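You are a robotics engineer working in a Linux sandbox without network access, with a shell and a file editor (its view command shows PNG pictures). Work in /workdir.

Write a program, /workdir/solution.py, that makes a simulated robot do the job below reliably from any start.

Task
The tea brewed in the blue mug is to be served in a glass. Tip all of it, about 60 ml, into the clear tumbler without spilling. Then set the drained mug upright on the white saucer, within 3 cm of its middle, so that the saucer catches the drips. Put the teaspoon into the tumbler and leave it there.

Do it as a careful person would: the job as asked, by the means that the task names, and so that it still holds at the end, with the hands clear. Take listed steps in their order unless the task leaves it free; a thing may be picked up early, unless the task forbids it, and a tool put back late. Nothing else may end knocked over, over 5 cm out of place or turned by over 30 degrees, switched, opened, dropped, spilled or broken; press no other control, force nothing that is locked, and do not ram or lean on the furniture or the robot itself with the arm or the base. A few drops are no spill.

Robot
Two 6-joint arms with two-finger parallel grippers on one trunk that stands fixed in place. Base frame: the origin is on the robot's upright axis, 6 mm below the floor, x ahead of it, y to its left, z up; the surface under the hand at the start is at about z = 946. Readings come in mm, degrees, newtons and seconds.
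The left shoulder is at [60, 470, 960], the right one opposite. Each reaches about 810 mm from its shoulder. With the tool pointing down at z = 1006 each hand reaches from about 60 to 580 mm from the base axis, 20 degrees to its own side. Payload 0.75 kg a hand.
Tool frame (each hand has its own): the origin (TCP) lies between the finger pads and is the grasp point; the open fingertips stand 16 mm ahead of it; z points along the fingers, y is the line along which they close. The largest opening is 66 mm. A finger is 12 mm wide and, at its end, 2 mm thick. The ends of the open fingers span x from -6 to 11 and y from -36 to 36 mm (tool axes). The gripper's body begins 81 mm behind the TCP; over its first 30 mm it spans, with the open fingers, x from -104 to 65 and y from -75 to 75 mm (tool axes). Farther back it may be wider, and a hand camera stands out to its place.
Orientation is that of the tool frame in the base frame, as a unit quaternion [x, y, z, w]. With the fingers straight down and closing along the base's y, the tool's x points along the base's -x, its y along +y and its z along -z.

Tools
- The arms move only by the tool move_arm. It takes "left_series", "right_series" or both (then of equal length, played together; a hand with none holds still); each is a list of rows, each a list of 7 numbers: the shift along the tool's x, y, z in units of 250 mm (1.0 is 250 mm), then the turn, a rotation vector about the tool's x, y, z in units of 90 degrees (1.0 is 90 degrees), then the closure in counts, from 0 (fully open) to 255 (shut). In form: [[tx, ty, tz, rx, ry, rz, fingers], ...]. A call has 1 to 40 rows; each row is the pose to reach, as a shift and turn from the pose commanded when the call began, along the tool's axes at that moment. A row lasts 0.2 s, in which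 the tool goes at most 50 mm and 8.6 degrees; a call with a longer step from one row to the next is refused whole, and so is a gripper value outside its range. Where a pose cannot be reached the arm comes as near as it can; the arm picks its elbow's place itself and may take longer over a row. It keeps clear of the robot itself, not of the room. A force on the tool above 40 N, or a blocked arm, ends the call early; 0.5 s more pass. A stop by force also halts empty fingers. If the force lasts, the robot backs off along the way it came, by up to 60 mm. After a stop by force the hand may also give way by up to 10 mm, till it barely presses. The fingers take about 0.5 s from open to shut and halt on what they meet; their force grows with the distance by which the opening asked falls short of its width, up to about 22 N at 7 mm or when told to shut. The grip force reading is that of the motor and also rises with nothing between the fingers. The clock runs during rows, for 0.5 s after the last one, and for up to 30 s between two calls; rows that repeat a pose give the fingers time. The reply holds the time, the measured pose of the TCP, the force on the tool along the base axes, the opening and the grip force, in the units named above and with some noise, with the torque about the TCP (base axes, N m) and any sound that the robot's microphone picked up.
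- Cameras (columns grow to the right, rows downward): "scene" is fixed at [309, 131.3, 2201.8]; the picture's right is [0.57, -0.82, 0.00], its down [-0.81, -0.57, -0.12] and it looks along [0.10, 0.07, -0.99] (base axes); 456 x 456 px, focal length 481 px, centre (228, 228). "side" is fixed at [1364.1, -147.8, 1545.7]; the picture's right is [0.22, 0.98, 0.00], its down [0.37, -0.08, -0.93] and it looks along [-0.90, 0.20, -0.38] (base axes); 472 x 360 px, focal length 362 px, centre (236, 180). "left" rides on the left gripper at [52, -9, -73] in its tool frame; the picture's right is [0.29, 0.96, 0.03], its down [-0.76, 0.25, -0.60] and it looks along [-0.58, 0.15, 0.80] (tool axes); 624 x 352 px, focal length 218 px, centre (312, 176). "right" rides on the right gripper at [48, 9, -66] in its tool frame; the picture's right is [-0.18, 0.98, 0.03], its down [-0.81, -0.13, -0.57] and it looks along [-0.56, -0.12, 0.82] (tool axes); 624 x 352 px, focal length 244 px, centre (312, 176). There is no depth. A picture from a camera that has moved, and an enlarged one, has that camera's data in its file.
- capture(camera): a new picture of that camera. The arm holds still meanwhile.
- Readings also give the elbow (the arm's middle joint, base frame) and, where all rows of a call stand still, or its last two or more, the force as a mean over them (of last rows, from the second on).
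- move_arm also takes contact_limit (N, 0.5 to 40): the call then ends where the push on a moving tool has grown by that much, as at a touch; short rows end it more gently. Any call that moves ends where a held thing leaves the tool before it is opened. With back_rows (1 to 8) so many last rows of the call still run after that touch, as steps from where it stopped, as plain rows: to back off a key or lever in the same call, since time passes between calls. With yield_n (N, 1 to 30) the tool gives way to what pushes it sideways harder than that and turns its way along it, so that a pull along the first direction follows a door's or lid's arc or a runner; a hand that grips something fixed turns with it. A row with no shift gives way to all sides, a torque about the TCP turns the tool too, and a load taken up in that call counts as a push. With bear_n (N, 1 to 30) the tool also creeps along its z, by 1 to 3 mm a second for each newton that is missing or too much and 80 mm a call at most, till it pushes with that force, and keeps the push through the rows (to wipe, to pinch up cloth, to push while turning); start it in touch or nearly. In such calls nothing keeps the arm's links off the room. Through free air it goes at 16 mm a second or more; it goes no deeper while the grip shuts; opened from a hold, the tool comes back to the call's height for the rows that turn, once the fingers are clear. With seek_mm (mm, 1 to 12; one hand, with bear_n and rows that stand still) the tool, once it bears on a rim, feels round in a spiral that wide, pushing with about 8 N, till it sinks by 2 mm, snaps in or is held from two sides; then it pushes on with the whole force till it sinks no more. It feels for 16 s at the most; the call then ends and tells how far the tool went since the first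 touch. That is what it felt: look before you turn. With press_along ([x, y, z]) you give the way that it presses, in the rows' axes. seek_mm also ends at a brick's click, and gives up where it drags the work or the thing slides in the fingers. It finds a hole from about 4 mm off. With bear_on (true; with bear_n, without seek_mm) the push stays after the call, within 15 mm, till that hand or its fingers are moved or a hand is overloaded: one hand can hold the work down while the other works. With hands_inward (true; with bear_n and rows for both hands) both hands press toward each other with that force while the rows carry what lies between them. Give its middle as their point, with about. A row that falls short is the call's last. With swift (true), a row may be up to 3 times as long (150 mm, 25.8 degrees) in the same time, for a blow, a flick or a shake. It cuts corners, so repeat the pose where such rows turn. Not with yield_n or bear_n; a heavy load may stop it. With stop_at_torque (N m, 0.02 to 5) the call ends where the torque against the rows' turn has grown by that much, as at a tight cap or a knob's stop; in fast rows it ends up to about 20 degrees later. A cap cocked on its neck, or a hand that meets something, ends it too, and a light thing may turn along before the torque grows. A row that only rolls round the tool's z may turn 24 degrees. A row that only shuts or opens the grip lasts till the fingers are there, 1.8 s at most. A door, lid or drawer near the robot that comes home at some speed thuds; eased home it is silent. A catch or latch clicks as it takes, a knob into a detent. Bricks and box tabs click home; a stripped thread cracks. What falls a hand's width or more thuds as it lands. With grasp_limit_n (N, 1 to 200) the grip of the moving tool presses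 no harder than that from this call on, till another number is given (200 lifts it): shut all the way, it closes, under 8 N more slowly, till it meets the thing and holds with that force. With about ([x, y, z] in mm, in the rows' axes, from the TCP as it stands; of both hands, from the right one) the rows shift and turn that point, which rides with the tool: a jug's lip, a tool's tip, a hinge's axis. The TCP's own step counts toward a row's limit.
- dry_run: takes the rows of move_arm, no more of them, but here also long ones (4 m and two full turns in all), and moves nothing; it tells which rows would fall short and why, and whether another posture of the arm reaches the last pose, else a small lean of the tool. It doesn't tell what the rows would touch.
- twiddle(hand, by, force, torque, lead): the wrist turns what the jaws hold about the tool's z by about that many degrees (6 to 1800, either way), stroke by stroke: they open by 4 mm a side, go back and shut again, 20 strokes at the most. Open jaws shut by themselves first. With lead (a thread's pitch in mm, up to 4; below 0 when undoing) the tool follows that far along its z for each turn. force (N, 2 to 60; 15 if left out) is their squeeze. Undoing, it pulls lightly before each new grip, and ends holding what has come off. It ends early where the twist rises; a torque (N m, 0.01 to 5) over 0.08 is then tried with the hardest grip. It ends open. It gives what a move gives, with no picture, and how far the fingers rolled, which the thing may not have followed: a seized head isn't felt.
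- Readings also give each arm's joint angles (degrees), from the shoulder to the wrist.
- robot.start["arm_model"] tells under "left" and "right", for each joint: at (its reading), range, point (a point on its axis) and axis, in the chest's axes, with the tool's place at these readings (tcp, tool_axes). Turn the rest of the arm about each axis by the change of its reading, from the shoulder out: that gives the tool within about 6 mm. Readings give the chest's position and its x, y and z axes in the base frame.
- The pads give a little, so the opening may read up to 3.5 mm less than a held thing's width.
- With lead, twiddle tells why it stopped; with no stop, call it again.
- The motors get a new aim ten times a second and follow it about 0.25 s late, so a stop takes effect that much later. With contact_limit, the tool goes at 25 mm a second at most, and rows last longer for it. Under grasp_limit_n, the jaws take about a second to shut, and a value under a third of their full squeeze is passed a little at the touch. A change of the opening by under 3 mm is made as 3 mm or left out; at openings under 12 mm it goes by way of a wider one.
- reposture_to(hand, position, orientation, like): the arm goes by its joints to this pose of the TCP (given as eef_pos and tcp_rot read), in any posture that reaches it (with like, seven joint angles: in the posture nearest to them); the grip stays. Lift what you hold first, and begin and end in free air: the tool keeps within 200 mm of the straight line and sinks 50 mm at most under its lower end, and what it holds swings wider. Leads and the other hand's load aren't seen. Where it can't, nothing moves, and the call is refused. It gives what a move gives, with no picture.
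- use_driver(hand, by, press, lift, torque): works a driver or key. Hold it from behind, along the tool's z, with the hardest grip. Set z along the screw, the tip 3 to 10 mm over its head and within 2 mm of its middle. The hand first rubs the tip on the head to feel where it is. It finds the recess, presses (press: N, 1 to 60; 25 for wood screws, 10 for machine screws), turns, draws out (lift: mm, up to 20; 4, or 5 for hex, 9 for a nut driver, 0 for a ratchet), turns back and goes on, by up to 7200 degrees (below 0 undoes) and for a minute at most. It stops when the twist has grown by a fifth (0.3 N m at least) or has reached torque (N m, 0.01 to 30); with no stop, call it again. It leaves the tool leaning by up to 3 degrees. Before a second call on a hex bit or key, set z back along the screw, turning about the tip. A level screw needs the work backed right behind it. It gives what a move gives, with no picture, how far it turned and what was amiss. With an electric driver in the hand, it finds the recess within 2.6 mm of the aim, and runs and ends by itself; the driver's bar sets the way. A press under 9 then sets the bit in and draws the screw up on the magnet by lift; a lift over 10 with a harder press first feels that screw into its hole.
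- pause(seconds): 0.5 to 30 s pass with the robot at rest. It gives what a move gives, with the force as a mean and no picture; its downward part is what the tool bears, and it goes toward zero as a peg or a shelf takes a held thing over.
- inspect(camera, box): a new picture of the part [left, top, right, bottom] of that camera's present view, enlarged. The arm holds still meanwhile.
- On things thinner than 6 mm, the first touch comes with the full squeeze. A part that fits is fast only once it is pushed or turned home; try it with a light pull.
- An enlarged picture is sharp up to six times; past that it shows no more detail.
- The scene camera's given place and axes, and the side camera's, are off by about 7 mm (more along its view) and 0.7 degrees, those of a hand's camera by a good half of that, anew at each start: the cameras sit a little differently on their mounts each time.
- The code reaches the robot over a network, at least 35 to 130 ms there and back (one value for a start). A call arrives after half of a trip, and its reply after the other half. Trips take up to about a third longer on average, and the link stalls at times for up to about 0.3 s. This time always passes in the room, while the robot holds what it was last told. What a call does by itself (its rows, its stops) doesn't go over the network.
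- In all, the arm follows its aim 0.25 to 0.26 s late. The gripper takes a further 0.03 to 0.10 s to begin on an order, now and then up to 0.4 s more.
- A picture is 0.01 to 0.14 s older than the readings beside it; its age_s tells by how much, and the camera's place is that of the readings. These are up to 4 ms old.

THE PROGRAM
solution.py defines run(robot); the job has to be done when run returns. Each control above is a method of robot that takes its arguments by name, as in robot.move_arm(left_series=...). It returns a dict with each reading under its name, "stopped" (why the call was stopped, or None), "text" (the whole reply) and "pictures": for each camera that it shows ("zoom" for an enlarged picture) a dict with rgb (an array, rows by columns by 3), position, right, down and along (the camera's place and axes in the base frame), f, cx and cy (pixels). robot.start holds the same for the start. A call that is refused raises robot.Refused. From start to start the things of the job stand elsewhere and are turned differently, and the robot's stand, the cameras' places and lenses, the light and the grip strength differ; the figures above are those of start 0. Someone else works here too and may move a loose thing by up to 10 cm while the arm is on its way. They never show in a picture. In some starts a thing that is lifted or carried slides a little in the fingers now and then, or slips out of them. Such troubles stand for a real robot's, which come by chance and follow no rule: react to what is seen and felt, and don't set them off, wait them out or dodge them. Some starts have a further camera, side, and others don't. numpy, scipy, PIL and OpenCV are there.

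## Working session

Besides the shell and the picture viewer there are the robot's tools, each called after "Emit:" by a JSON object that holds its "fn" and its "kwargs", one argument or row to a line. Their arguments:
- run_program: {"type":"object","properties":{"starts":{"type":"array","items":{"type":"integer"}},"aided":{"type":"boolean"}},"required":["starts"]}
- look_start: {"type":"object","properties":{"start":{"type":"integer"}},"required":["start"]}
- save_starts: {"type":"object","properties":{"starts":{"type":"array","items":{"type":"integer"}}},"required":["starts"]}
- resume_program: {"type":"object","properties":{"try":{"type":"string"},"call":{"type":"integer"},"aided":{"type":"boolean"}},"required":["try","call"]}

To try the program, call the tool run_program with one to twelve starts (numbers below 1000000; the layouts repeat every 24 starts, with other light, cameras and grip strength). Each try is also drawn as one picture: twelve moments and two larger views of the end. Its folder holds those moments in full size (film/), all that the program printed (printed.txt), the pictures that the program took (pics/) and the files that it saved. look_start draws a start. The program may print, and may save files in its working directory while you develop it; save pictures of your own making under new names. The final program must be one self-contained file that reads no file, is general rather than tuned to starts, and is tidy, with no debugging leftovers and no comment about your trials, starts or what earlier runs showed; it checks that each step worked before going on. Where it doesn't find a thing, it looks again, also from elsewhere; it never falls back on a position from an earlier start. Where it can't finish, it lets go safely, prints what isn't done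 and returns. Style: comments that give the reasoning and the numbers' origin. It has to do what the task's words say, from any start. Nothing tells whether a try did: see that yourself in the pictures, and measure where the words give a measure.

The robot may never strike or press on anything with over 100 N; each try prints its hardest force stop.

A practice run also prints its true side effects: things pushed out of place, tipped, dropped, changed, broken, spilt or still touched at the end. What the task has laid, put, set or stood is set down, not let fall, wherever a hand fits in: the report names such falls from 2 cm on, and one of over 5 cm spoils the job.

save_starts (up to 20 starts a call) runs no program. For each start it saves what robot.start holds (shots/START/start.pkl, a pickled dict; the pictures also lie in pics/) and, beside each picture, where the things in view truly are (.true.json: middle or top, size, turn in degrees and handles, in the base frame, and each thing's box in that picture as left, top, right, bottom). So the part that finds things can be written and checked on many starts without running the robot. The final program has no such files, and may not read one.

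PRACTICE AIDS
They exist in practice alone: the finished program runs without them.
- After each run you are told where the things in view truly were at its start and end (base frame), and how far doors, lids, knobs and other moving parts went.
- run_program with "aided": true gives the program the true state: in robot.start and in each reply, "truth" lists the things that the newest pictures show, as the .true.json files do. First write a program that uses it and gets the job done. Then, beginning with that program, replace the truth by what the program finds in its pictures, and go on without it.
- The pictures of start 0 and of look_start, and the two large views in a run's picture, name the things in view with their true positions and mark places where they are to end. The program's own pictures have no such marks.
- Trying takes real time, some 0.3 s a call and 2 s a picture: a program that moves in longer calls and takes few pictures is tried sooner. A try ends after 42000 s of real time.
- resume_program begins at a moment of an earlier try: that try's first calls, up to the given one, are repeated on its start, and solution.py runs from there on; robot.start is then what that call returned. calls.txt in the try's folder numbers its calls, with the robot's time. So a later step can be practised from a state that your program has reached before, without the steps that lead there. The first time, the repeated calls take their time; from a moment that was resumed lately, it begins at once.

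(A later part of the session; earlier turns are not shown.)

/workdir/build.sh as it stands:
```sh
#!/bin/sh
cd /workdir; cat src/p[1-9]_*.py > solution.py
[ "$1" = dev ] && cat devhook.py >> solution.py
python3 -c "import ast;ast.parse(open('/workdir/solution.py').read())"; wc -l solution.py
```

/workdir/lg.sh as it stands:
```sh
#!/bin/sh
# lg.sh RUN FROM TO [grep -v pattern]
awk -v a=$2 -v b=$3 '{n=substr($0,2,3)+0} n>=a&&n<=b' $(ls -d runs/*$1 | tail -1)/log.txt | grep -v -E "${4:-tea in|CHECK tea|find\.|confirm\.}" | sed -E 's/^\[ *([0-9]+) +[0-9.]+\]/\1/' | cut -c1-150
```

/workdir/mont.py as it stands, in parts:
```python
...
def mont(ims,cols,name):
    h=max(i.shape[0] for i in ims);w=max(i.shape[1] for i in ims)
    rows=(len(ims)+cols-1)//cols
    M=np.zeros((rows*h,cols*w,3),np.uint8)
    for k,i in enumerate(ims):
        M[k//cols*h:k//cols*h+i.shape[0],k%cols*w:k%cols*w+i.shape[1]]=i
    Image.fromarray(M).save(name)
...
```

Emit:
{"fn": "run_program", "kwargs": {
  "starts": [5028,5029,5030,5031,5032,5033,5034,5035,5036,5037,5038,5039]
}}

```text
start 5028: the program ran to its end; ended at 413 s after 662 calls; force stops 0; side effects: blue mug tipped; picture: runs/040_start5028/film.png
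truly, at the start (base frame, mm): blue mug middle [695.0, -179.0, 991.0], turned -94.0 degrees; tumbler middle [620.0, 87.0, 990.0], turned 73.0 degrees; saucer middle [413.0, -181.0, 954.0], turned 109.0 degrees; teaspoon middle [472.0, 152.0, 951.0], turned 86.0 degrees; bamboo trivet middle [459.0, -568.0, 948.0], turned -65.0 degrees; milk jug middle [649.0, 586.0, 994.0], turned 61.0 degrees
truly, at the end (base frame, mm): blue mug middle [529.0, -142.0, 975.0], turned -96.0 degrees; tumbler middle [620.0, 87.0, 990.0], turned 73.0 degrees; saucer middle [412.0, -181.0, 954.0], turned 108.0 degrees; teaspoon middle [472.0, 152.0, 951.0], turned 86.0 degrees; bamboo trivet middle [459.0, -568.0, 948.0], turned -65.0 degrees; milk jug middle [649.0, 586.0, 994.0], turned 61.0 degrees
truly, parts that move: near cable flap turns from 0 (shut) to 100 (open) degrees: -0 at the start, -0 to -0 on the way, -0 at the end; far cable flap turns from 0 (shut) to 100 (open) degrees: -0 at the start, -0 to -0 on the way, -0 at the end
Trouble: the mug is no longer where it was
Trouble: the right arm stopped in row 11 (right hand): the held thing left the tool; the commanded pose is now the measured one
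Trouble: the mug is not to be seen
Trouble: the mug is not to be seen
Trouble: the mug is not to be seen
Trouble: the mug is not to be seen
Trouble: the mug is not to be seen
Trouble: the mug is not to be seen
Not done: set the mug on the saucer; put the spoon into the tumbler

start 5029: the program ran to its end; ended at 208 s after 171 calls; force stops 0; side effects: none; picture: runs/040_start5029/film.png
truly, at the start (base frame, mm): blue mug middle [617.0, -346.0, 982.0], turned -97.0 degrees; tumbler middle [678.0, -191.0, 980.0], turned -60.0 degrees; saucer middle [462.0, -226.0, 944.0], turned -97.0 degrees; teaspoon middle [552.0, 56.0, 941.0], turned -120.0 degrees; bamboo trivet middle [467.0, -626.0, 938.0], turned -149.0 degrees; milk jug middle [650.0, 323.0, 984.0], turned 101.0 degrees
truly, at the end (base frame, mm): blue mug middle [457.0, -242.0, 988.0], turned -108.0 degrees; tumbler middle [678.0, -191.0, 980.0], turned -60.0 degrees; saucer middle [462.0, -226.0, 944.0], turned -97.0 degrees; teaspoon middle [688.0, -183.0, 1002.0], turned -140.0 degrees; bamboo trivet middle [467.0, -626.0, 938.0], turned -149.0 degrees; milk jug middle [650.0, 323.0, 984.0], turned 101.0 degrees
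truly, parts that move: near cable flap turns from 0 (shut) to 100 (open) degrees: -0 at the start, -0 to -0 on the way, -0 at the end; far cable flap turns from 0 (shut) to 100 (open) degrees: -0 at the start, -0 to -0 on the way, -0 at the end
Done.

start 5030: the program ran to its end; ended at 135 s after 121 calls; force stops 0; side effects: none; picture: runs/040_start5030/film.png
truly, at the start (base frame, mm): blue mug middle [613.0, 249.0, 994.0], turned -80.0 degrees; tumbler middle [640.0, 437.0, 993.0], turned -108.0 degrees; saucer middle [468.0, 30.0, 957.0], turned 11.0 degrees; teaspoon middle [423.0, 515.0, 954.0], turned 69.0 degrees; bamboo trivet middle [491.0, -192.0, 950.0], turned -62.0 degrees
truly, at the end (base frame, mm): blue mug middle [463.0, 14.0, 1000.0], turned -118.0 degrees; tumbler middle [640.0, 437.0, 993.0], turned -108.0 degrees; saucer middle [468.0, 30.0, 957.0], turned 11.0 degrees; teaspoon middle [651.0, 432.0, 1014.0], turned 164.0 degrees; bamboo trivet middle [491.0, -192.0, 950.0], turned -62.0 degrees
truly, parts that move: near cable flap turns from 0 (shut) to 100 (open) degrees: -0 at the start, -0 to -0 on the way, -0 at the end; far cable flap turns from 0 (shut) to 100 (open) degrees: -0 at the start, -0 to -0 on the way, -0 at the end
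Done.

start 5031: the program ran to its end; ended at 156 s after 122 calls; force stops 0; side effects: none; picture: runs/040_start5031/film.png
truly, at the start (base frame, mm): blue mug middle [646.0, 167.0, 995.0], turned -77.0 degrees; tumbler middle [676.0, 357.0, 993.0], turned 161.0 degrees; saucer middle [471.0, -20.0, 957.0], turned 175.0 degrees; teaspoon middle [455.0, 479.0, 954.0], turned 126.0 degrees; bamboo trivet middle [521.0, -295.0, 952.0], turned -67.0 degrees
truly, at the end (base frame, mm): blue mug middle [454.0, -35.0, 1001.0], turned -120.0 degrees; tumbler middle [676.0, 357.0, 993.0], turned 161.0 degrees; saucer middle [471.0, -20.0, 957.0], turned 175.0 degrees; teaspoon middle [684.0, 348.0, 1015.0], turned 132.0 degrees; bamboo trivet middle [521.0, -295.0, 952.0], turned -67.0 degrees
truly, parts that move: near cable flap turns from 0 (shut) to 100 (open) degrees: -0 at the start, -0 to -0 on the way, -0 at the end; far cable flap turns from 0 (shut) to 100 (open) degrees: -0 at the start, -0 to -0 on the way, -0 at the end
Done.

start 5032: the program ran to its end; ended at 158 s after 127 calls; force stops 0; side effects: none; picture: runs/040_start5032/film.png
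truly, at the start (base frame, mm): blue mug middle [731.0, -163.0, 988.0], turned -79.0 degrees; tumbler middle [593.0, 21.0, 987.0], turned -5.0 degrees; saucer middle [444.0, 6.0, 951.0], turned 2.0 degrees; teaspoon middle [524.0, 209.0, 948.0], turned 103.0 degrees; bamboo trivet middle [520.0, -404.0, 945.0], turned -53.0 degrees
truly, at the end (base frame, mm): blue mug middle [443.0, -11.0, 994.0], turned -83.0 degrees; tumbler middle [593.0, 21.0, 987.0], turned -5.0 degrees; saucer middle [444.0, 6.0, 951.0], turned 2.0 degrees; teaspoon middle [599.0, 10.0, 1008.0], turned 122.0 degrees; bamboo trivet middle [520.0, -404.0, 945.0], turned -53.0 degrees
truly, parts that move: near cable flap turns from 0 (shut) to 100 (open) degrees: -0 at the start, -0 to -0 on the way, -0 at the end; far cable flap turns from 0 (shut) to 100 (open) degrees: -0 at the start, -0 to -0 on the way, -0 at the end
Done.

start 5033: the program ran to its end; ended at 164 s after 142 calls; force stops 0; side effects: none; picture: runs/040_start5033/film.png
truly, at the start (base frame, mm): blue mug middle [706.0, 288.0, 989.0], turned -72.0 degrees; tumbler middle [547.0, 444.0, 987.0], turned 8.0 degrees; saucer middle [441.0, 61.0, 951.0], turned 118.0 degrees; teaspoon middle [388.0, 432.0, 948.0], turned -63.0 degrees
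truly, at the end (base frame, mm): blue mug middle [434.0, 46.0, 995.0], turned -93.0 degrees; tumbler middle [547.0, 444.0, 987.0], turned 8.0 degrees; saucer middle [441.0, 61.0, 951.0], turned 118.0 degrees; teaspoon middle [555.0, 454.0, 1009.0], turned -125.0 degrees
truly, parts that move: near cable flap turns from 0 (shut) to 100 (open) degrees: -0 at the start, -0 to -0 on the way, -0 at the end; far cable flap turns from 0 (shut) to 100 (open) degrees: -0 at the start, -0 to -0 on the way, -0 at the end
Trouble: the spoon is no longer where it was
Done.

start 5034: the program ran to its end; ended at 162 s after 147 calls; force stops 0; side effects: none; picture: runs/040_start5034/film.png
truly, at the start (base frame, mm): blue mug middle [670.0, 111.0, 994.0], turned -97.0 degrees; tumbler middle [603.0, 386.0, 992.0], turned 102.0 degrees; saucer middle [412.0, 142.0, 956.0], turned -95.0 degrees; teaspoon middle [602.0, 484.0, 953.0], turned 32.0 degrees; bamboo trivet middle [494.0, -260.0, 951.0], turned -50.0 degrees
truly, at the end (base frame, mm): blue mug middle [419.0, 130.0, 1000.0], turned -79.0 degrees; tumbler middle [603.0, 386.0, 992.0], turned 102.0 degrees; saucer middle [412.0, 142.0, 956.0], turned -95.0 degrees; teaspoon middle [611.0, 376.0, 1014.0], turned 132.0 degrees; bamboo trivet middle [494.0, -260.0, 951.0], turned -50.0 degrees
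truly, parts that move: near cable flap turns from 0 (shut) to 100 (open) degrees: -0 at the start, -0 to -0 on the way, -0 at the end; far cable flap turns from 0 (shut) to 100 (open) degrees: -0 at the start, -0 to -0 on the way, -0 at the end
Trouble: the spoon is no longer where it was
Done.

start 5035: the program ran to its end; ended at 293 s after 239 calls; force stops 0; side effects: none; picture: runs/040_start5035/film.png
truly, at the start (base frame, mm): blue mug middle [648.0, -266.0, 997.0], turned -79.0 degrees; tumbler middle [616.0, -145.0, 995.0], turned 137.0 degrees; saucer middle [402.0, -190.0, 959.0], turned -166.0 degrees; teaspoon middle [450.0, 116.0, 956.0], turned 72.0 degrees; bamboo trivet middle [459.0, -552.0, 953.0], turned -93.0 degrees
truly, at the end (base frame, mm): blue mug middle [414.0, -202.0, 1003.0], turned -33.0 degrees; tumbler middle [616.0, -145.0, 995.0], turned 137.0 degrees; saucer middle [402.0, -190.0, 959.0], turned -166.0 degrees; teaspoon middle [625.0, -137.0, 1017.0], turned -133.0 degrees; bamboo trivet middle [459.0, -552.0, 953.0], turned -93.0 degrees
truly, parts that move: near cable flap turns from 0 (shut) to 100 (open) degrees: -0 at the start, -0 to -0 on the way, -0 at the end; far cable flap turns from 0 (shut) to 100 (open) degrees: -0 at the start, -0 to -0 on the way, -0 at the end
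Trouble: the mug has slid too far in the fingers to be tipped this way
Trouble: the spoon is no longer where it was
Trouble: the right arm stopped in row 5 (right hand): the held thing left the tool; the commanded pose is now the measured one
Done.

start 5036: the program ran to its end; ended at 291 s after 256 calls; force stops 0; side effects: none; picture: runs/040_start5036/film.png
truly, at the start (base frame, mm): blue mug middle [710.0, -170.0, 996.0], turned -91.0 degrees; tumbler middle [586.0, 66.0, 995.0], turned 12.0 degrees; saucer middle [538.0, -181.0, 959.0], turned 162.0 degrees; teaspoon middle [445.0, 119.0, 956.0], turned -15.0 degrees; bamboo trivet middle [470.0, -477.0, 953.0], turned -100.0 degrees; milk jug middle [614.0, 542.0, 999.0], turned 76.0 degrees; sugar bowl lid middle [723.0, 479.0, 1025.0], turned -138.0 degrees
truly, at the end (base frame, mm): blue mug middle [534.0, -196.0, 1003.0], turned -109.0 degrees; tumbler middle [586.0, 66.0, 995.0], turned 12.0 degrees; saucer middle [538.0, -181.0, 959.0], turned 162.0 degrees; teaspoon middle [596.0, 57.0, 1016.0], turned 138.0 degrees; bamboo trivet middle [470.0, -477.0, 953.0], turned -100.0 degrees; milk jug middle [614.0, 542.0, 999.0], turned 76.0 degrees
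truly, parts that move: near cable flap turns from 0 (shut) to 100 (open) degrees: -0 at the start, -0 to -0 on the way, -0 at the end; far cable flap turns from 0 (shut) to 100 (open) degrees: -0 at the start, -0 to -0 on the way, -0 at the end
Done.

start 5037: the program ran to its end; ended at 194 s after 166 calls; force stops 0; side effects: none; picture: runs/040_start5037/film.png
truly, at the start (base frame, mm): blue mug middle [615.0, -35.0, 991.0], turned -105.0 degrees; tumbler middle [576.0, 109.0, 990.0], turned -109.0 degrees; saucer middle [347.0, -61.0, 954.0], turned -17.0 degrees; teaspoon middle [587.0, 258.0, 951.0], turned 22.0 degrees; bamboo trivet middle [411.0, -423.0, 948.0], turned -124.0 degrees; milk jug middle [664.0, 551.0, 994.0], turned 117.0 degrees
truly, at the end (base frame, mm): blue mug middle [333.0, -72.0, 997.0], turned -136.0 degrees; tumbler middle [576.0, 109.0, 990.0], turned -109.0 degrees; saucer middle [347.0, -61.0, 954.0], turned -17.0 degrees; teaspoon middle [581.0, 95.0, 1012.0], turned 133.0 degrees; bamboo trivet middle [411.0, -423.0, 948.0], turned -124.0 degrees; milk jug middle [664.0, 551.0, 994.0], turned 117.0 degrees
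truly, parts that move: near cable flap turns from 0 (shut) to 100 (open) degrees: -0 at the start, -0 to -0 on the way, -0 at the end; far cable flap turns from 0 (shut) to 100 (open) degrees: -0 at the start, -0 to -0 on the way, -0 at the end
Done.

start 5038: the program ran to its end; ended at 204 s after 173 calls; force stops 0; side effects: none; picture: runs/040_start5038/film.png
truly, at the start (base frame, mm): blue mug middle [636.0, -425.0, 993.0], turned -95.0 degrees; tumbler middle [446.0, -96.0, 991.0], turned -149.0 degrees; saucer middle [405.0, -470.0, 955.0], turned -147.0 degrees; teaspoon middle [342.0, -77.0, 952.0], turned -124.0 degrees; bamboo trivet middle [469.0, -697.0, 949.0], turned -98.0 degrees; milk jug middle [621.0, 315.0, 995.0], turned 136.0 degrees
truly, at the end (base frame, mm): blue mug middle [418.0, -481.0, 999.0], turned -38.0 degrees; tumbler middle [446.0, -96.0, 991.0], turned -149.0 degrees; saucer middle [405.0, -470.0, 955.0], turned -147.0 degrees; teaspoon middle [447.0, -83.0, 1013.0], turned -107.0 degrees; bamboo trivet middle [469.0, -697.0, 949.0], turned -98.0 degrees; milk jug middle [621.0, 315.0, 995.0], turned 136.0 degrees
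truly, parts that move: near cable flap turns from 0 (shut) to 100 (open) degrees: -0 at the start, -0 to -0 on the way, -0 at the end; far cable flap turns from 0 (shut) to 100 (open) degrees: -0 at the start, -0 to -0 on the way, -0 at the end
Done.

start 5039: the program ran to its end; ended at 210 s after 173 calls; force stops 0; side effects: none; picture: runs/040_start5039/film.png
truly, at the start (base frame, mm): blue mug middle [617.0, -306.0, 996.0], turned -85.0 degrees; tumbler middle [666.0, -161.0, 995.0], turned -111.0 degrees; saucer middle [381.0, -297.0, 959.0], turned 127.0 degrees; teaspoon middle [512.0, 163.0, 956.0], turned -45.0 degrees; bamboo trivet middle [405.0, -647.0, 953.0], turned -99.0 degrees
truly, at the end (base frame, mm): blue mug middle [391.0, -313.0, 1002.0], turned -61.0 degrees; tumbler middle [666.0, -161.0, 995.0], turned -111.0 degrees; saucer middle [381.0, -297.0, 959.0], turned 127.0 degrees; teaspoon middle [677.0, -155.0, 1016.0], turned -152.0 degrees; bamboo trivet middle [405.0, -647.0, 953.0], turned -99.0 degrees
truly, parts that move: near cable flap turns from 0 (shut) to 100 (open) degrees: -0 at the start, -0 to -0 on the way, -0 at the end; far cable flap turns from 0 (shut) to 100 (open) degrees: -0 at the start, -0 to -0 on the way, -0 at the end
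Done.
```

View /workdir/runs/039_start5023/film.png

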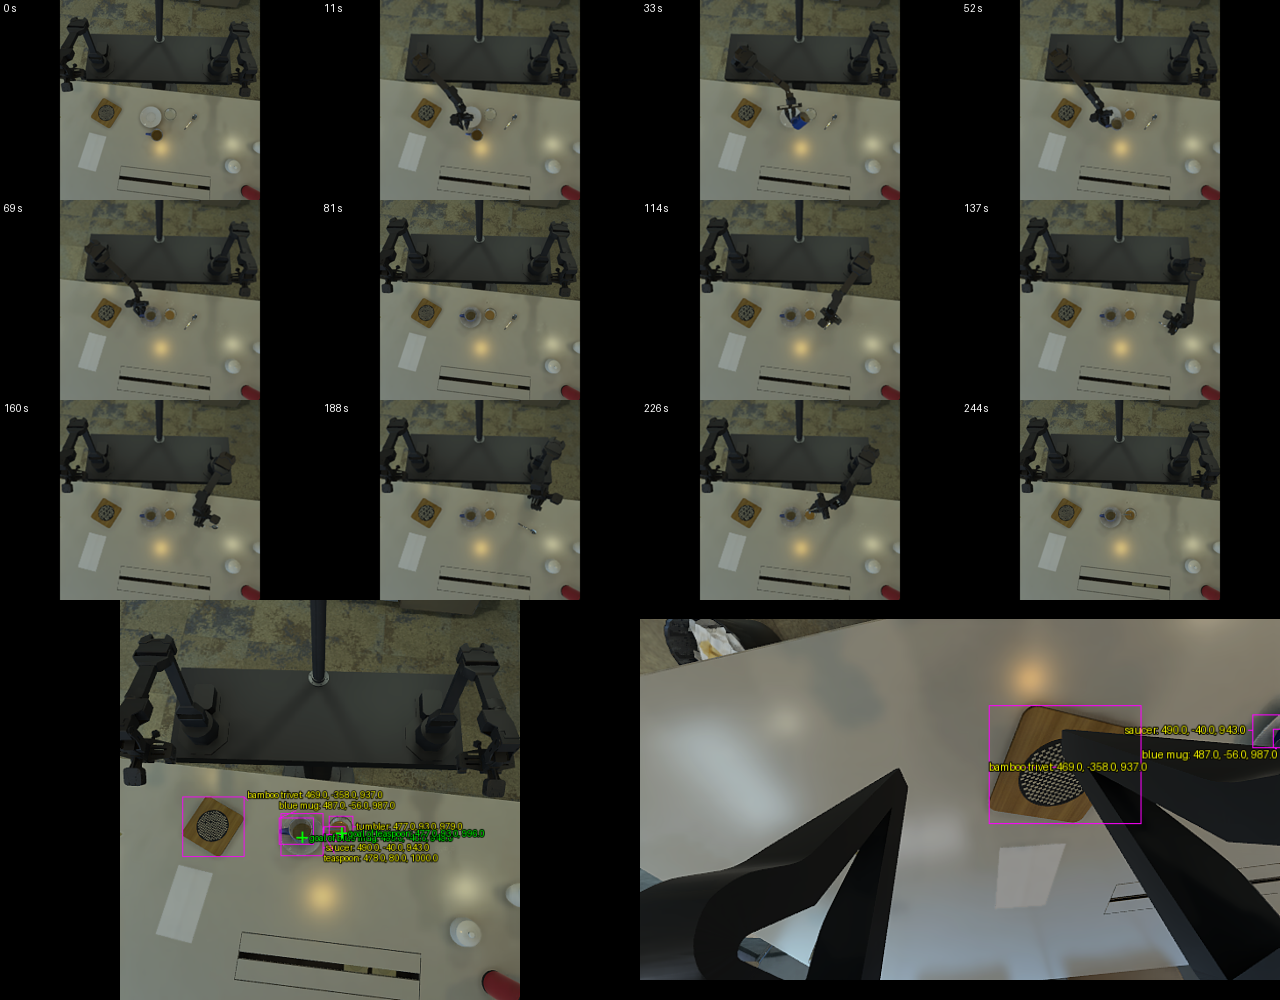

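View /workdir/runs/040_start5028/film.png

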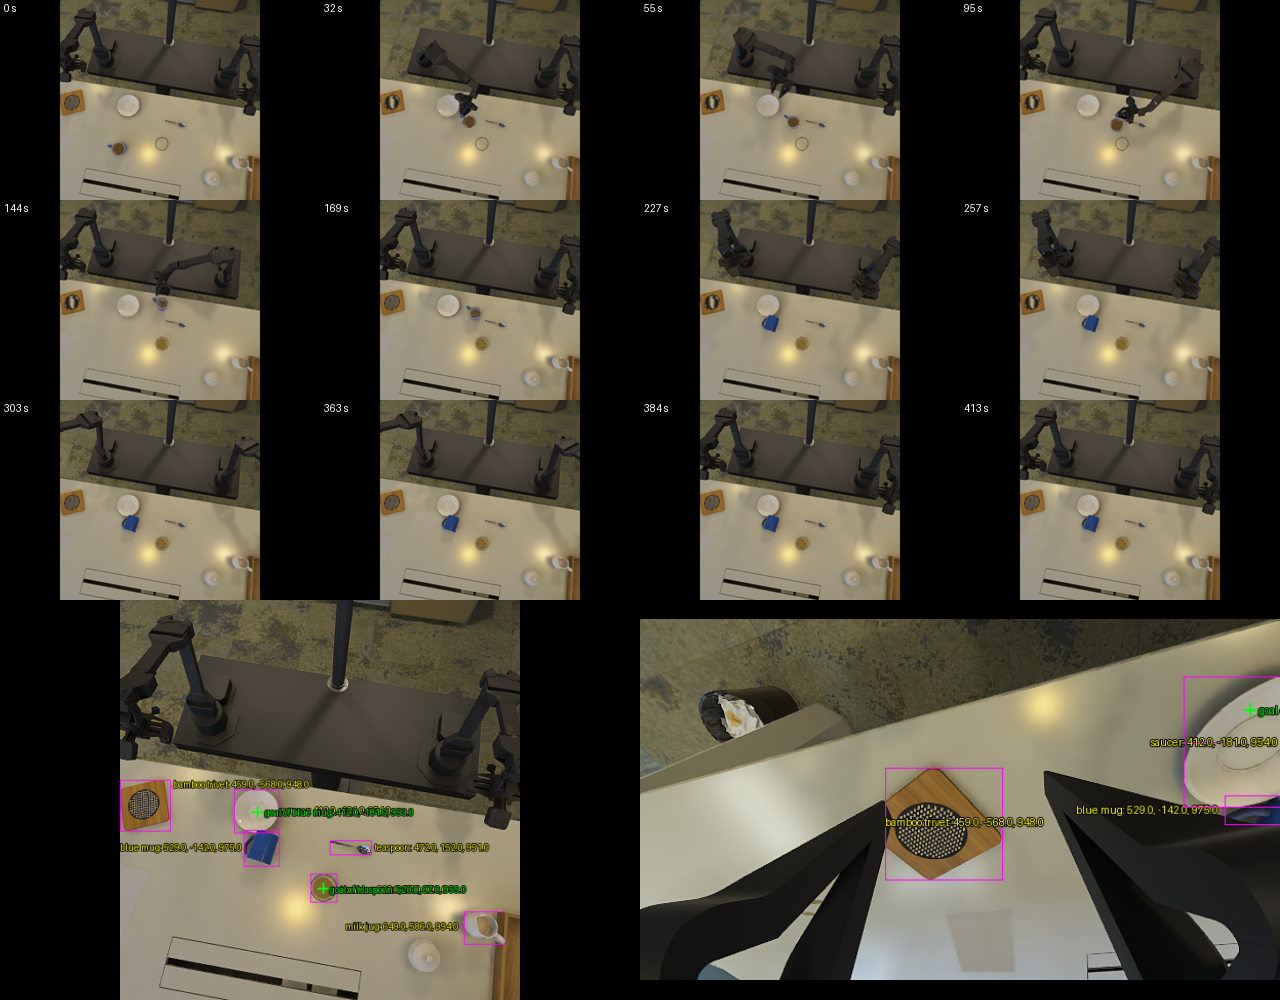

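```bash
cd /workdir && sed -n 1,75p runs/040_start5028/calls.txt | cut -c1-170; ls runs/040_start5028/pics | grep png | head -50 | tr '\n' ' '; cat mont.py | head -20
```

```text
1 0.2 s capture
2 0.3 s inspect
3 0.5 s inspect
4 0.7 s inspect
5 0.8 s inspect
6 1.9 s inspect
7 6.0 s reposture_to
8 8.0 s move_arm
9 8.1 s capture
10 8.2 s inspect
11 9.9 s move_arm
12 10.0 s capture
13 10.2 s inspect
14 11.8 s move_arm
15 13.1 s move_arm
16 13.2 s capture
17 13.3 s inspect
18 14.5 s move_arm
19 14.7 s capture
20 14.8 s inspect
21 15.9 s move_arm
22 16.7 s move_arm
23 17.6 s move_arm
24 19.2 s move_arm
25 20.8 s move_arm
26 22.2 s move_arm
27 23.4 s pause
28 26.2 s move_arm
29 26.3 s inspect
30 31.8 s move_arm
31 31.9 s inspect
32 34.0 s move_arm
33 34.8 s move_arm
34 36.0 s move_arm
35 37.1 s move_arm
36 38.1 s move_arm
37 39.3 s move_arm
38 40.7 s move_arm
39 41.6 s move_arm
40 43.2 s move_arm
41 44.4 s move_arm
42 46.6 s move_arm
43 48.7 s move_arm
44 50.3 s move_arm
45 53.1 s move_arm
46 54.8 s move_arm
47 57.0 s reposture_to
48 57.1 s capture
49 57.3 s inspect
50 57.5 s inspect
51 57.6 s inspect
52 57.8 s inspect
53 59.0 s inspect
54 65.1 s reposture_to
55 67.5 s move_arm
56 67.6 s capture
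57 67.7 s inspect
58 69.4 s move_arm
59 69.5 s capture
60 69.7 s inspect
61 71.3 s move_arm
62 72.6 s move_arm
63 72.7 s capture
64 72.8 s inspect
65 74.0 s move_arm
66 74.2 s capture
67 74.3 s inspect
68 75.3 s move_arm
69 77.0 s move_arm
70 78.6 s move_arm
71 80.0 s move_arm
72 81.2 s pause
73 83.2 s move_arm
74 85.4 s move_arm
75 85.6 s inspect
000_left.png 000_right.png 000_scene.png 000_side.png 001_scene.png 002_zoom.png 003_zoom.png 004_zoom.png 005_zoom.png 006_zoom.png 010_right.png 011_zoom.png 013_right.png 014_zoom.png 018_right.png 019_zoom.png 021_right.png 022_zoom.png 033_zoom.png 036_zoom.png 057_scene.png 058_zoom.png 059_zoom.png 060_zoom.png 061_zoom.png 062_zoom.png 066_left.png 067_zoom.png 069_left.png 070_zoom.png 074_left.png 075_zoom.png 077_left.png 078_zoom.png 088_zoom.png 089_zoom.png 093_zoom.png 094_zoom.png 097_zoom.png 098_zoom.png 100_zoom.png 101_zoom.png 108_zoom.png 111_zoom.png 129_scene.png 130_zoom.png 131_zoom.png 132_zoom.png 133_zoom.png 134_zoom.png import pickle,numpy as np,cv2,sys
from PIL import Image
def mont(ims,cols,name):
    h=max(i.shape[0] for i in ims);w=max(i.shape[1] for i in ims)
    rows=(len(ims)+cols-1)//cols
    M=np.zeros((rows*h,cols*w,3),np.uint8)
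    for k,i in enumerate(ims):
        M[k//cols*h:k//cols*h+i.shape[0],k%cols*w:k%cols*w+i.shape[1]]=i
    Image.fromarray(M).save(name)
if __name__=='__main__':
  for b in range(2):
    ims=[]
    for s in range(b*12,b*12+12):
        d=pickle.load(open(f'shots/{s}/start.pkl','rb'))
        i=d['pictures']['scene']['rgb'].copy();cv2.putText(i,str(s),(5,20),0,0.7,(255,0,0),2);ims.append(i)
    mont(ims,4,f'v/scene{b}.png')
```

```bash
cd /workdir && sed -n 105,165p runs/040_start5028/calls.txt | cut -c1-170 | tr '\n' ';'; ls runs/040_start5028/pics | grep png | sed -n 48,80p | tr '\n' ' '
```

```text
105 148.2 s move_arm;106 149.9 s move_arm;107 152.3 s reposture_to;108 152.4 s capture;109 152.6 s inspect;110 152.8 s inspect;111 152.9 s inspect;112 153.1 s inspect;113 154.3 s inspect;114 157.2 s reposture_to;115 159.3 s move_arm;116 159.4 s capture;117 159.5 s inspect;118 161.4 s move_arm;119 161.6 s capture;120 161.7 s inspect;121 162.5 s move_arm;122 165.0 s move_arm;123 166.2 s move_arm;124 168.7 s reposture_to;125 168.8 s capture;126 169.1 s inspect;127 169.3 s inspect;128 169.5 s inspect;129 169.6 s inspect;130 170.7 s inspect;131 173.4 s reposture_to;132 175.5 s move_arm;133 175.6 s capture;134 175.7 s inspect;135 177.6 s move_arm;136 177.7 s capture;137 177.9 s inspect;138 179.5 s move_arm;139 180.7 s move_arm;140 180.9 s capture;141 181.0 s inspect;142 182.2 s move_arm;143 182.3 s capture;144 182.5 s inspect;145 183.7 s move_arm;146 185.3 s move_arm;147 186.8 s move_arm;148 188.2 s move_arm;149 189.3 s pause;150 191.2 s move_arm;151 191.3 s inspect;152 193.0 s inspect;153 196.3 s move_arm;154 197.1 s reposture_to;155 198.8 s move_arm;156 201.0 s move_arm;157 202.6 s move_arm;158 204.7 s reposture_to;159 204.8 s capture;160 205.0 s inspect;161 205.2 s inspect;162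 205.4 s inspect;163 205.5 s inspect;164 205.7 s inspect;165 205.9 s inspect;132_zoom.png 133_zoom.png 134_zoom.png 137_right.png 138_zoom.png 141_right.png 142_zoom.png 147_scene.png 148_zoom.png 149_zoom.png 150_zoom.png 151_zoom.png 152_zoom.png 155_right.png 156_zoom.png 158_right.png 160_zoom.png 163_right.png 164_zoom.png 166_right.png 167_zoom.png 175_zoom.png 176_zoom.png 184_scene.png 185_zoom.png 186_zoom.png 187_zoom.png 188_zoom.png 189_zoom.png 190_zoom.png 191_zoom.png 192_zoom.png 193_zoom.png 
```

```bash
cd /workdir && python3 - <<'E'
from mont import *
d='runs/040_start5028/pics/'
ims=[]
for n in '150_zoom 163_right 166_right 167_zoom 175_zoom 176_zoom 188_zoom 111_zoom'.split():
    i=np.array(Image.open(d+n+'.png').convert('RGB'));s=340/i.shape[1];i=cv2.resize(i,None,fx=s,fy=s,interpolation=cv2.INTER_AREA);i=(255*(i/255.)**.7).astype('u1');cv2.putText(i,n,(3,15),0,.5,(255,0,0),1);ims.append(i)
mont(ims,4,'v/a.png')
E
cp solution.py solution_v1_clean.py; ./build.sh dev
```

```text
1897 solution.py
```

View /workdir/v/a.png

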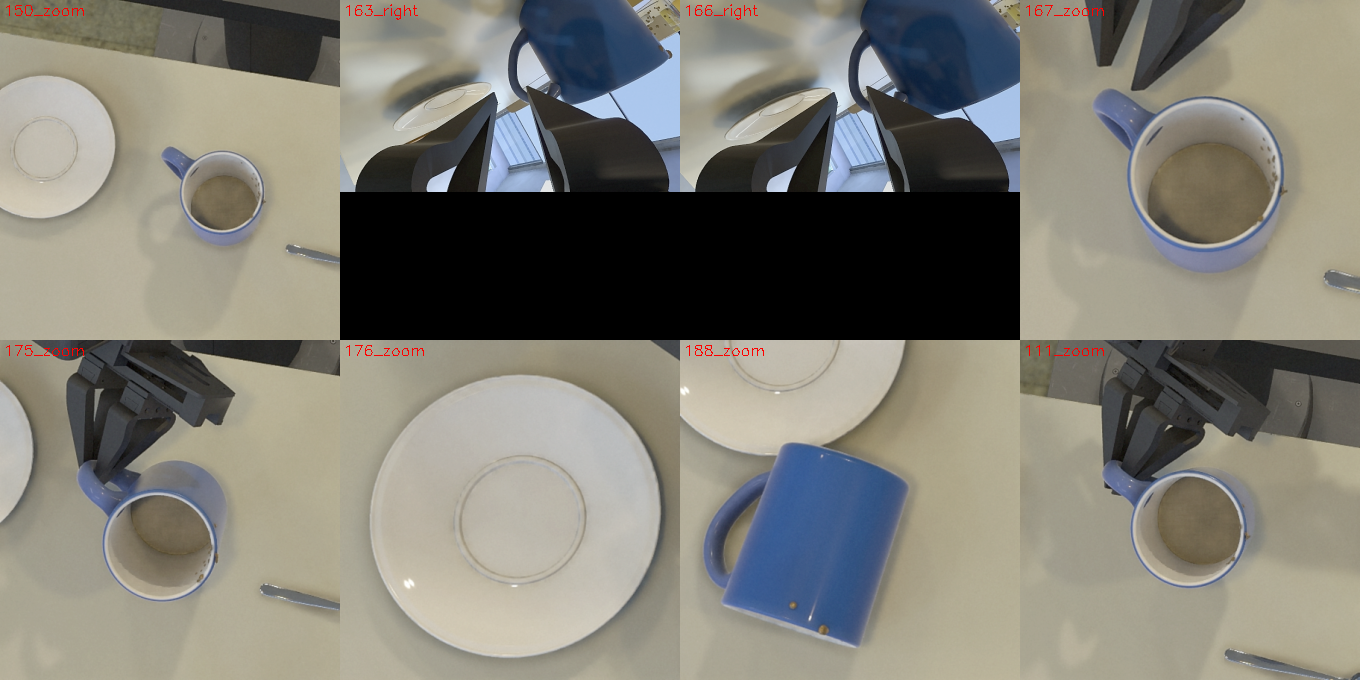

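Emit:
{"fn": "run_program", "kwargs": {
  "starts": [5028,5035],
  "aided": true
}}

```text
start 5028: the program ran to its end; ended at 318 s after 254 calls; force stops 0; side effects: none; picture: runs/041_start5028/film.png
truly, at the start (base frame, mm): blue mug middle [695.0, -179.0, 991.0], turned -94.0 degrees; tumbler middle [620.0, 87.0, 990.0], turned 73.0 degrees; saucer middle [413.0, -181.0, 954.0], turned 109.0 degrees; teaspoon middle [472.0, 152.0, 951.0], turned 86.0 degrees; bamboo trivet middle [459.0, -568.0, 948.0], turned -65.0 degrees; milk jug middle [649.0, 586.0, 994.0], turned 61.0 degrees
truly, at the end (base frame, mm): blue mug middle [413.0, -200.0, 998.0], turned -88.0 degrees; tumbler middle [620.0, 87.0, 990.0], turned 73.0 degrees; saucer middle [413.0, -181.0, 954.0], turned 109.0 degrees; teaspoon middle [633.0, 84.0, 1011.0], turned 157.0 degrees; bamboo trivet middle [459.0, -568.0, 948.0], turned -65.0 degrees; milk jug middle [649.0, 586.0, 994.0], turned 61.0 degrees
truly, parts that move: near cable flap turns from 0 (shut) to 100 (open) degrees: -0 at the start, -0 to -0 on the way, -0 at the end; far cable flap turns from 0 (shut) to 100 (open) degrees: -0 at the start, -0 to -0 on the way, -0 at the end
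Trouble: the spoon has slipped out of the jaws
Trouble: the left arm stopped in row 1 (left hand): the held thing left the tool; the commanded pose is now the measured one
Done.
clock 316.9 calls 254

start 5035: the program ran to its end; ended at 129 s after 110 calls; force stops 0; side effects: none; picture: runs/041_start5035/film.png
truly, at the start (base frame, mm): blue mug middle [648.0, -266.0, 997.0], turned -79.0 degrees; tumbler middle [616.0, -145.0, 995.0], turned 137.0 degrees; saucer middle [402.0, -190.0, 959.0], turned -166.0 degrees; teaspoon middle [450.0, 116.0, 956.0], turned 72.0 degrees; bamboo trivet middle [459.0, -552.0, 953.0], turned -93.0 degrees
truly, at the end (base frame, mm): blue mug middle [572.0, -633.0, 997.0], turned -176.0 degrees; tumbler middle [616.0, -145.0, 995.0], turned 137.0 degrees; saucer middle [402.0, -190.0, 959.0], turned -166.0 degrees; teaspoon middle [450.0, 116.0, 956.0], turned 72.0 degrees; bamboo trivet middle [459.0, -552.0, 953.0], turned -93.0 degrees
truly, parts that move: near cable flap turns from 0 (shut) to 100 (open) degrees: -0 at the start, -0 to -0 on the way, -0 at the end; far cable flap turns from 0 (shut) to 100 (open) degrees: -0 at the start, -0 to -0 on the way, -0 at the end
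Trouble: there is no way on with the mug
Trouble: there is no way on with the mug
Trouble: there is no way on with the mug
Trouble: there is no way on with the mug
Trouble: there is no way on with the mug
Trouble: there is no way on with the mug
Trouble: there is no way on with the mug
Trouble: there is no way on with the mug
Not done: set the mug on the saucer; put the spoon into the tumbler
clock 129.3 calls 110
```

```bash
cd /workdir && ./lg.sh 041_start5035 22 110 "fit\|find\|tea in\|CHECK" | cut -c1-190 | head -120
```

```text
22  move r 5 at [657 -329 991] off [-0.1 -1.5 2.4 0.2 -0.9 0.4] q [7 25 89 81 24 -67] w 24.5 
23    TRUTH blue mug [650, -268, 997] -74 0 [949, 1044] [[664, -319, 1005]]
23  move r 5 at [668 -324 984] off [0.5 0 0 0.3 -0.7 0.5] q [8 27 87 80 24 -66] w 16.4 T
24    TRUTH blue mug [649, -269, 998] -72 3 [947, 1049] [[666, -320, 1004]]
24  open 0.0 7.9
25 == lift
26    TRUTH blue mug [646, -272, 1040] -63 20 [977, 1104] [[672, -318, 1054]]
26  move r 6 at [669 -326 1032] off [1.5 -2.0 3.6 -0.4 -1.8 0.3] q [8 24 83 65 26 -50] w 6.7 
26   held mug [662.1 -332.9 1043.4] tilt 1.9 yaw -69.0 TRUE-BELIEF [11.9 5.5 1.6]
27   fit 14 lift.sight_mug v1.00 s0.77 blue [-0.3 -0.1 -1.1 2.1 -1.3 0.3]
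27   learn right d [5.9 -1.5 -3.1 -2.1 -0.3 0.9] res [0.8 0.5 -2.4 0.3 0 2.7] slip [-0.9 0 3.1 6.2 11.5 -3.8] sc 5.5
27   held mug [672.9 -330.4 1041.8] tilt 14.5 yaw -66.9 TRUE-BELIEF [1.2 3.0 3.2]
27 plan 4.99 1.0 (3, '[605 -227 1122]')
27 plan 2.35 0.0 (1, '[540 -360 940]')
28   fit 15 confirm.examine v1.00 s0.90 dark [0.3 0 3.7 0 0 0.0]
29    TRUTH blue mug [576, -274, 1032] -127 10 [978, 1086] [[545, -317, 1039]]
29  move r 23 at [557 -319 1026] off [-1.6 -0.5 -3.1 -0.4 0.1 0] q [38 18 101 -87 64 146] w 6.7 
29   held mug [550.4 -319.1 1036.9] tilt 0.5 yaw -130.0 TRUE-BELIEF [-3.4 -7.3 -6.9]
29 == pour
30    TRUTH blue mug [578, -272, 1036] -127 9 [982, 1090] [[547, -316, 1043]]
30  move r 1 at [559 -317 1029] off [0.5 1.2 0.6 -0.5 -0.3 -0.1] q [38 18 100 -87 65 146] w 6.7 
30   held mug [552.5 -317.3 1040.6] tilt 0.6 yaw -130.1 TRUE-BELIEF [-3.4 -8.0 -6.6]
31   fit 16 pour.sight_mug v1.00 s0.88 blue [-0.2 -1.1 -2.2 2.7 0.3 -0.4]
31   learn right d [-5.7 -5.2 -8.7 2.4 1.3 -1.6] res [0.4 0.1 3.5 0.4 0.9 1.5] slip [-2.3 -0.3 3.4 5.3 18.8 -4.6] sc 6.7
31   held mug [548.0 -325.3 1033.9] tilt 8.3 yaw -127.7 TRUE-BELIEF [1.0 -0.1 0.1]
32    TRUTH blue mug [579, -272, 1036] -127 9 [982, 1090] [[547, -315, 1044]]
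32   fit 17 confirm.examine v1.00 s0.90 dark [0.3 0 3.8 0 0 0.0]
33    TRUTH blue mug [585, -236, 1090] -134 43 [1008, 1171] [[558, -261, 1129]]
33  move r 18 at [565 -278 1109] off [-0.9 -0.9 -0.3 0.3 0.1 -0.2] q [43 25 89 -107 82 105] w 6.7 
33   held mug [560 -269.4 1119.5] tilt 44.7 yaw -139.2 TRUE-BELIEF [0 -1.0 0.5]
34   fit 18 pour.sight_mug v1.00 s0.76 blue [-0.1 -0.8 1.2 -0.2 -0.8 -0.9]
34   learn right d [-0.7 0.3 -0.5 0.6 -0.1 0] res [-0.1 0.2 0.9 0.4 1.1 -0.1] slip [-2.8 -0.3 3.0 2.8 23.1 -5.7] sc 5.9
34   held mug [559.4 -269.3 1120.4] tilt 43.1 yaw -134.3 TRUE-BELIEF [0.6 -1.0 -0.4]
35    TRUTH blue mug [585, -235, 1090] -133 43 [1008, 1171] [[558, -260, 1129]]
35   fit 19 confirm.examine v0.80 s0.97 dark [0.2 0.1 2.5 0 0 0.0]
36    TRUTH blue mug [583, -219, 1098] -128 51 [1017, 1178] [[563, -240, 1143]]
36  move r 5 at [570 -259 1124] off [0 -0.8 0.7 0.4 0.1 -0.3] q [43 29 86 -115 85 97] w 6.5 
36   held mug [564.6 -248.4 1133.4] tilt 54.6 yaw -145.1 TRUE-BELIEF [0.4 -1.0 0.6]
37    TRUTH blue mug [583, -218, 1098] -128 51 [1017, 1179] [[563, -240, 1143]]
37   fit 20 pour.sight_mug v1.00 s0.68 blue [-0.4 -0.9 -2.0 0.7 0.3 0.3]
37   learn right d [0.1 -0.1 -0.4 0.2 0 0] res [-0.1 0.3 -1.3 0.4 1.0 0.6] slip [-2.8 -0.1 1.0 -5.2 33.0 -7.3] sc 5.5
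37   held mug [564.2 -248.4 1134.8] tilt 51.6 yaw -129.5 TRUE-BELIEF [0.9 -0.9 -0.8]
38   fit 21 confirm.examine v0.73 s0.90 dark [0.1 0.1 1.4 0 0 0.0]
39    TRUTH blue mug [594, -223, 1100] -144 55 [1016, 1184] [[565, -238, 1143]]
39  move r 7 at [573 -259 1125] off [0.7 0.4 1.0 -0.3 0.6 -0.2] q [41 35 83 -126 93 101] w 6.5 
39   held mug [565.4 -247.0 1133.7] tilt 55.4 yaw -145.3 TRUE-BELIEF [1.6 -0.4 0.3]
40    TRUTH blue mug [602, -169, 1132] 138 110 [1051, 1214] [[580, -141, 1173]]
40  move r 13 at [588 -164 1166] off [-1.1 -2.1 1.9 1.0 -0.5 -0.1] q [39 30 86 -153 70 60] w 6.5 
40   held mug [581.2 -149.5 1161.8] tilt 110.9 yaw 138.4 TRUE-BELIEF [0.9 -0.9 2.2]
41    TRUTH blue mug [601, -169, 1133] 138 110 [1051, 1215] [[579, -141, 1174]]
42    TRUTH blue mug [574, -261, 1044] -115 11 [990, 1099] [[553, -310, 1052]]
42  move r 36 at [558 -316 1029] off [-0.5 2.4 0.4 -1.0 -0.1 0.1] q [38 19 100 -90 65 144] w 6.5 
43   fit 22 pour.sight_mug v1.00 s0.81 blue [0.8 0.3 2.4 0.9 0.6 -0.2]
43   learn right d [1.8 0.3 0.2 -0.9 0 0.2] res [0.4 0.1 0.3 -0.5 -0.6 -0.7] slip [-3.1 -0.2 2.7 -2.9 29.8 -7.1] sc 6.0
43   held mug [555.0 -320.5 1044.1] tilt 12.1 yaw -113.8 TRUE-BELIEF [0.1 1.1 -1.1]
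43 CHECK tea_shows 0.23901700973510742
43 == advance
43 plan inf 0.15412419277788747 None
43 plan inf 0.15412419277788747 None
43 == put_aside
43 TROUBLE in put_aside there is no way on with the mug
43 == recover
44    TRUTH blue mug [574, -261, 1043] -116 11 [989, 1097] [[553, -310, 1051]]
44  move r 1 at [560 -316 1028] off [0.1 -0.1 -1.4 0 0.1 -0.2] q [38 19 100 -90 65 144] w 6.5 
44   held mug [555.1 -320.6 1042.7] tilt 12.2 yaw -114.0 TRUE-BELIEF [0 1.2 -0.7]
44 == survey
46   fit 23 find.examine v0.52 s1.00 pale [2.2 -0.8 5.3 0 0 0]
47   fit 24 find.examine v1.00 s0.35 pale [0.7 0.1 1.3 0 0 0]
48   fit 25 find.examine v1.00 s0.36 pale [1.6 1.8 5.5 0 0 0.0]
49    TRUTH blue mug [575, -261, 1042] -116 11 [988, 1096] [[553, -310, 1050]]
49   fit 26 find.examine v0.52 s0.98 pale [1.3 -0.1 4.8 0 0 0]
49 find saucer False
50   fit 27 find.examine v1.00 s1.00 dark [0.2 -0.2 -0.9 0 0 0.0]
50 find glass ('[618.1 -154.4 940.0]', '0.0', 'above', '-0.9')
50 CHECK spoon_shows 0.0
51   fit 28 find.examine v1.00 s0.94 detail [2.1 -1.5 7.8 0 0 0.5]
51 find spoon ('[452.8 107.3 940.0]', '72.5', 'above', '7.8')
52  move l 13 at [244 626 1179] off [-0.1 2.1 -0.7 -0.6 0.1 -0.1] q [41 -17 85 0 113 0] w 66.1 
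53    TRUTH blue mug [584, -645, 1194] -161 10 [1138, 1250] [[534, -664, 1204]]
53  move r 33 at [544 -674 1181] off [2.1 -0.2 0.8 -0.6 0 0.0] q [-1 10 82 -79 69 115] w 6.5 
54    TRUTH blue mug [584, -646, 1194] -161 10 [1138, 1250] [[534, -664, 1204]]
58   fit 29 find.examine v1.00 s1.00 pale [0.1 0.5 0.7 0 0 0]
58 find saucer ('[403.0 -199.2 940.0]', '0', 'above', '0.7')
59  swing l at [298 471 1159] off [-2.8 1.0 1.2 -0.1 0 0.0] q [0 -20 91 0 109 0]
59   tea in mug
59 CHECK tea_shows 0.5296390056610107
59   tea in glass
59 CHECK tea_shows 0.3661384582519531
59 == advance
59 plan inf 0.15412419277788747 None
59 plan inf 0.15412419277788747 None
59 == put_aside
59 TROUBLE in put_aside there is no way on with the mug
59 == recover
60    TRUTH blue mug [584, -646, 1192] -162 11 [1135, 1248] [[534, -664, 1202]]
60  move r 2 at [544 -674 1178] off [0.2 -0.6 -2.5 -0.1 0.4 0.0] q [-1 10 83 -79 68 115] w 6.5 
60 == survey
62   fit 30 find.examine v1.00 s1.00 pale [-0.1 -0.4 0.8 0 0 0]
62 find saucer ('[403.0 -199.1 940.0]', '0', 'above', '0.8')
63    TRUTH blue mug [584, -646, 1191] -162 11 [1135, 1248] [[534, -664, 1202]]
63   fit 31 find.examine v1.00 s1.00 dark [0.1 -0.2 -1.4 0 0 0.0]
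63 find glass ('[618.1 -154.4 940.0]', '0.0', 'above', '-1.4')
63 CHECK spoon_shows 0.0
64   fit 32 find.examine v1.00 s0.95 detail [2.0 -1.5 7.4 0 0 0.5]
64 find spoon ('[452.8 107.3 940.0]', '72.5', 'above', '7.4')
64   tea in mug
64 CHECK tea_shows 0.5296390056610107
64   tea in glass
64 CHECK tea_shows 0.3816828727722168
64 == advance
64 plan inf 0.15412419277788747 None
64 plan inf 0.15412419277788747 None
64 == put_aside
64 TROUBLE in put_aside there is no way on with the mug
64 == recover
65    TRUTH blue mug [584, -647, 1190] -162 11 [1133, 1247] [[534, -665, 1201]]
65  move r 2 at [544 -675 1177] off [-0.1 -0.5 -2.5 -0.1 0.3 0] q [-1 10 83 -79 68 115] w 6.5 
65 == survey
67   fit 33 find.examine v1.00 s1.00 pale [-0.1 -0.4 0.7 0 0 0]
67 find saucer ('[403.0 -199.1 940.0]', '0', 'above', '0.7')
```

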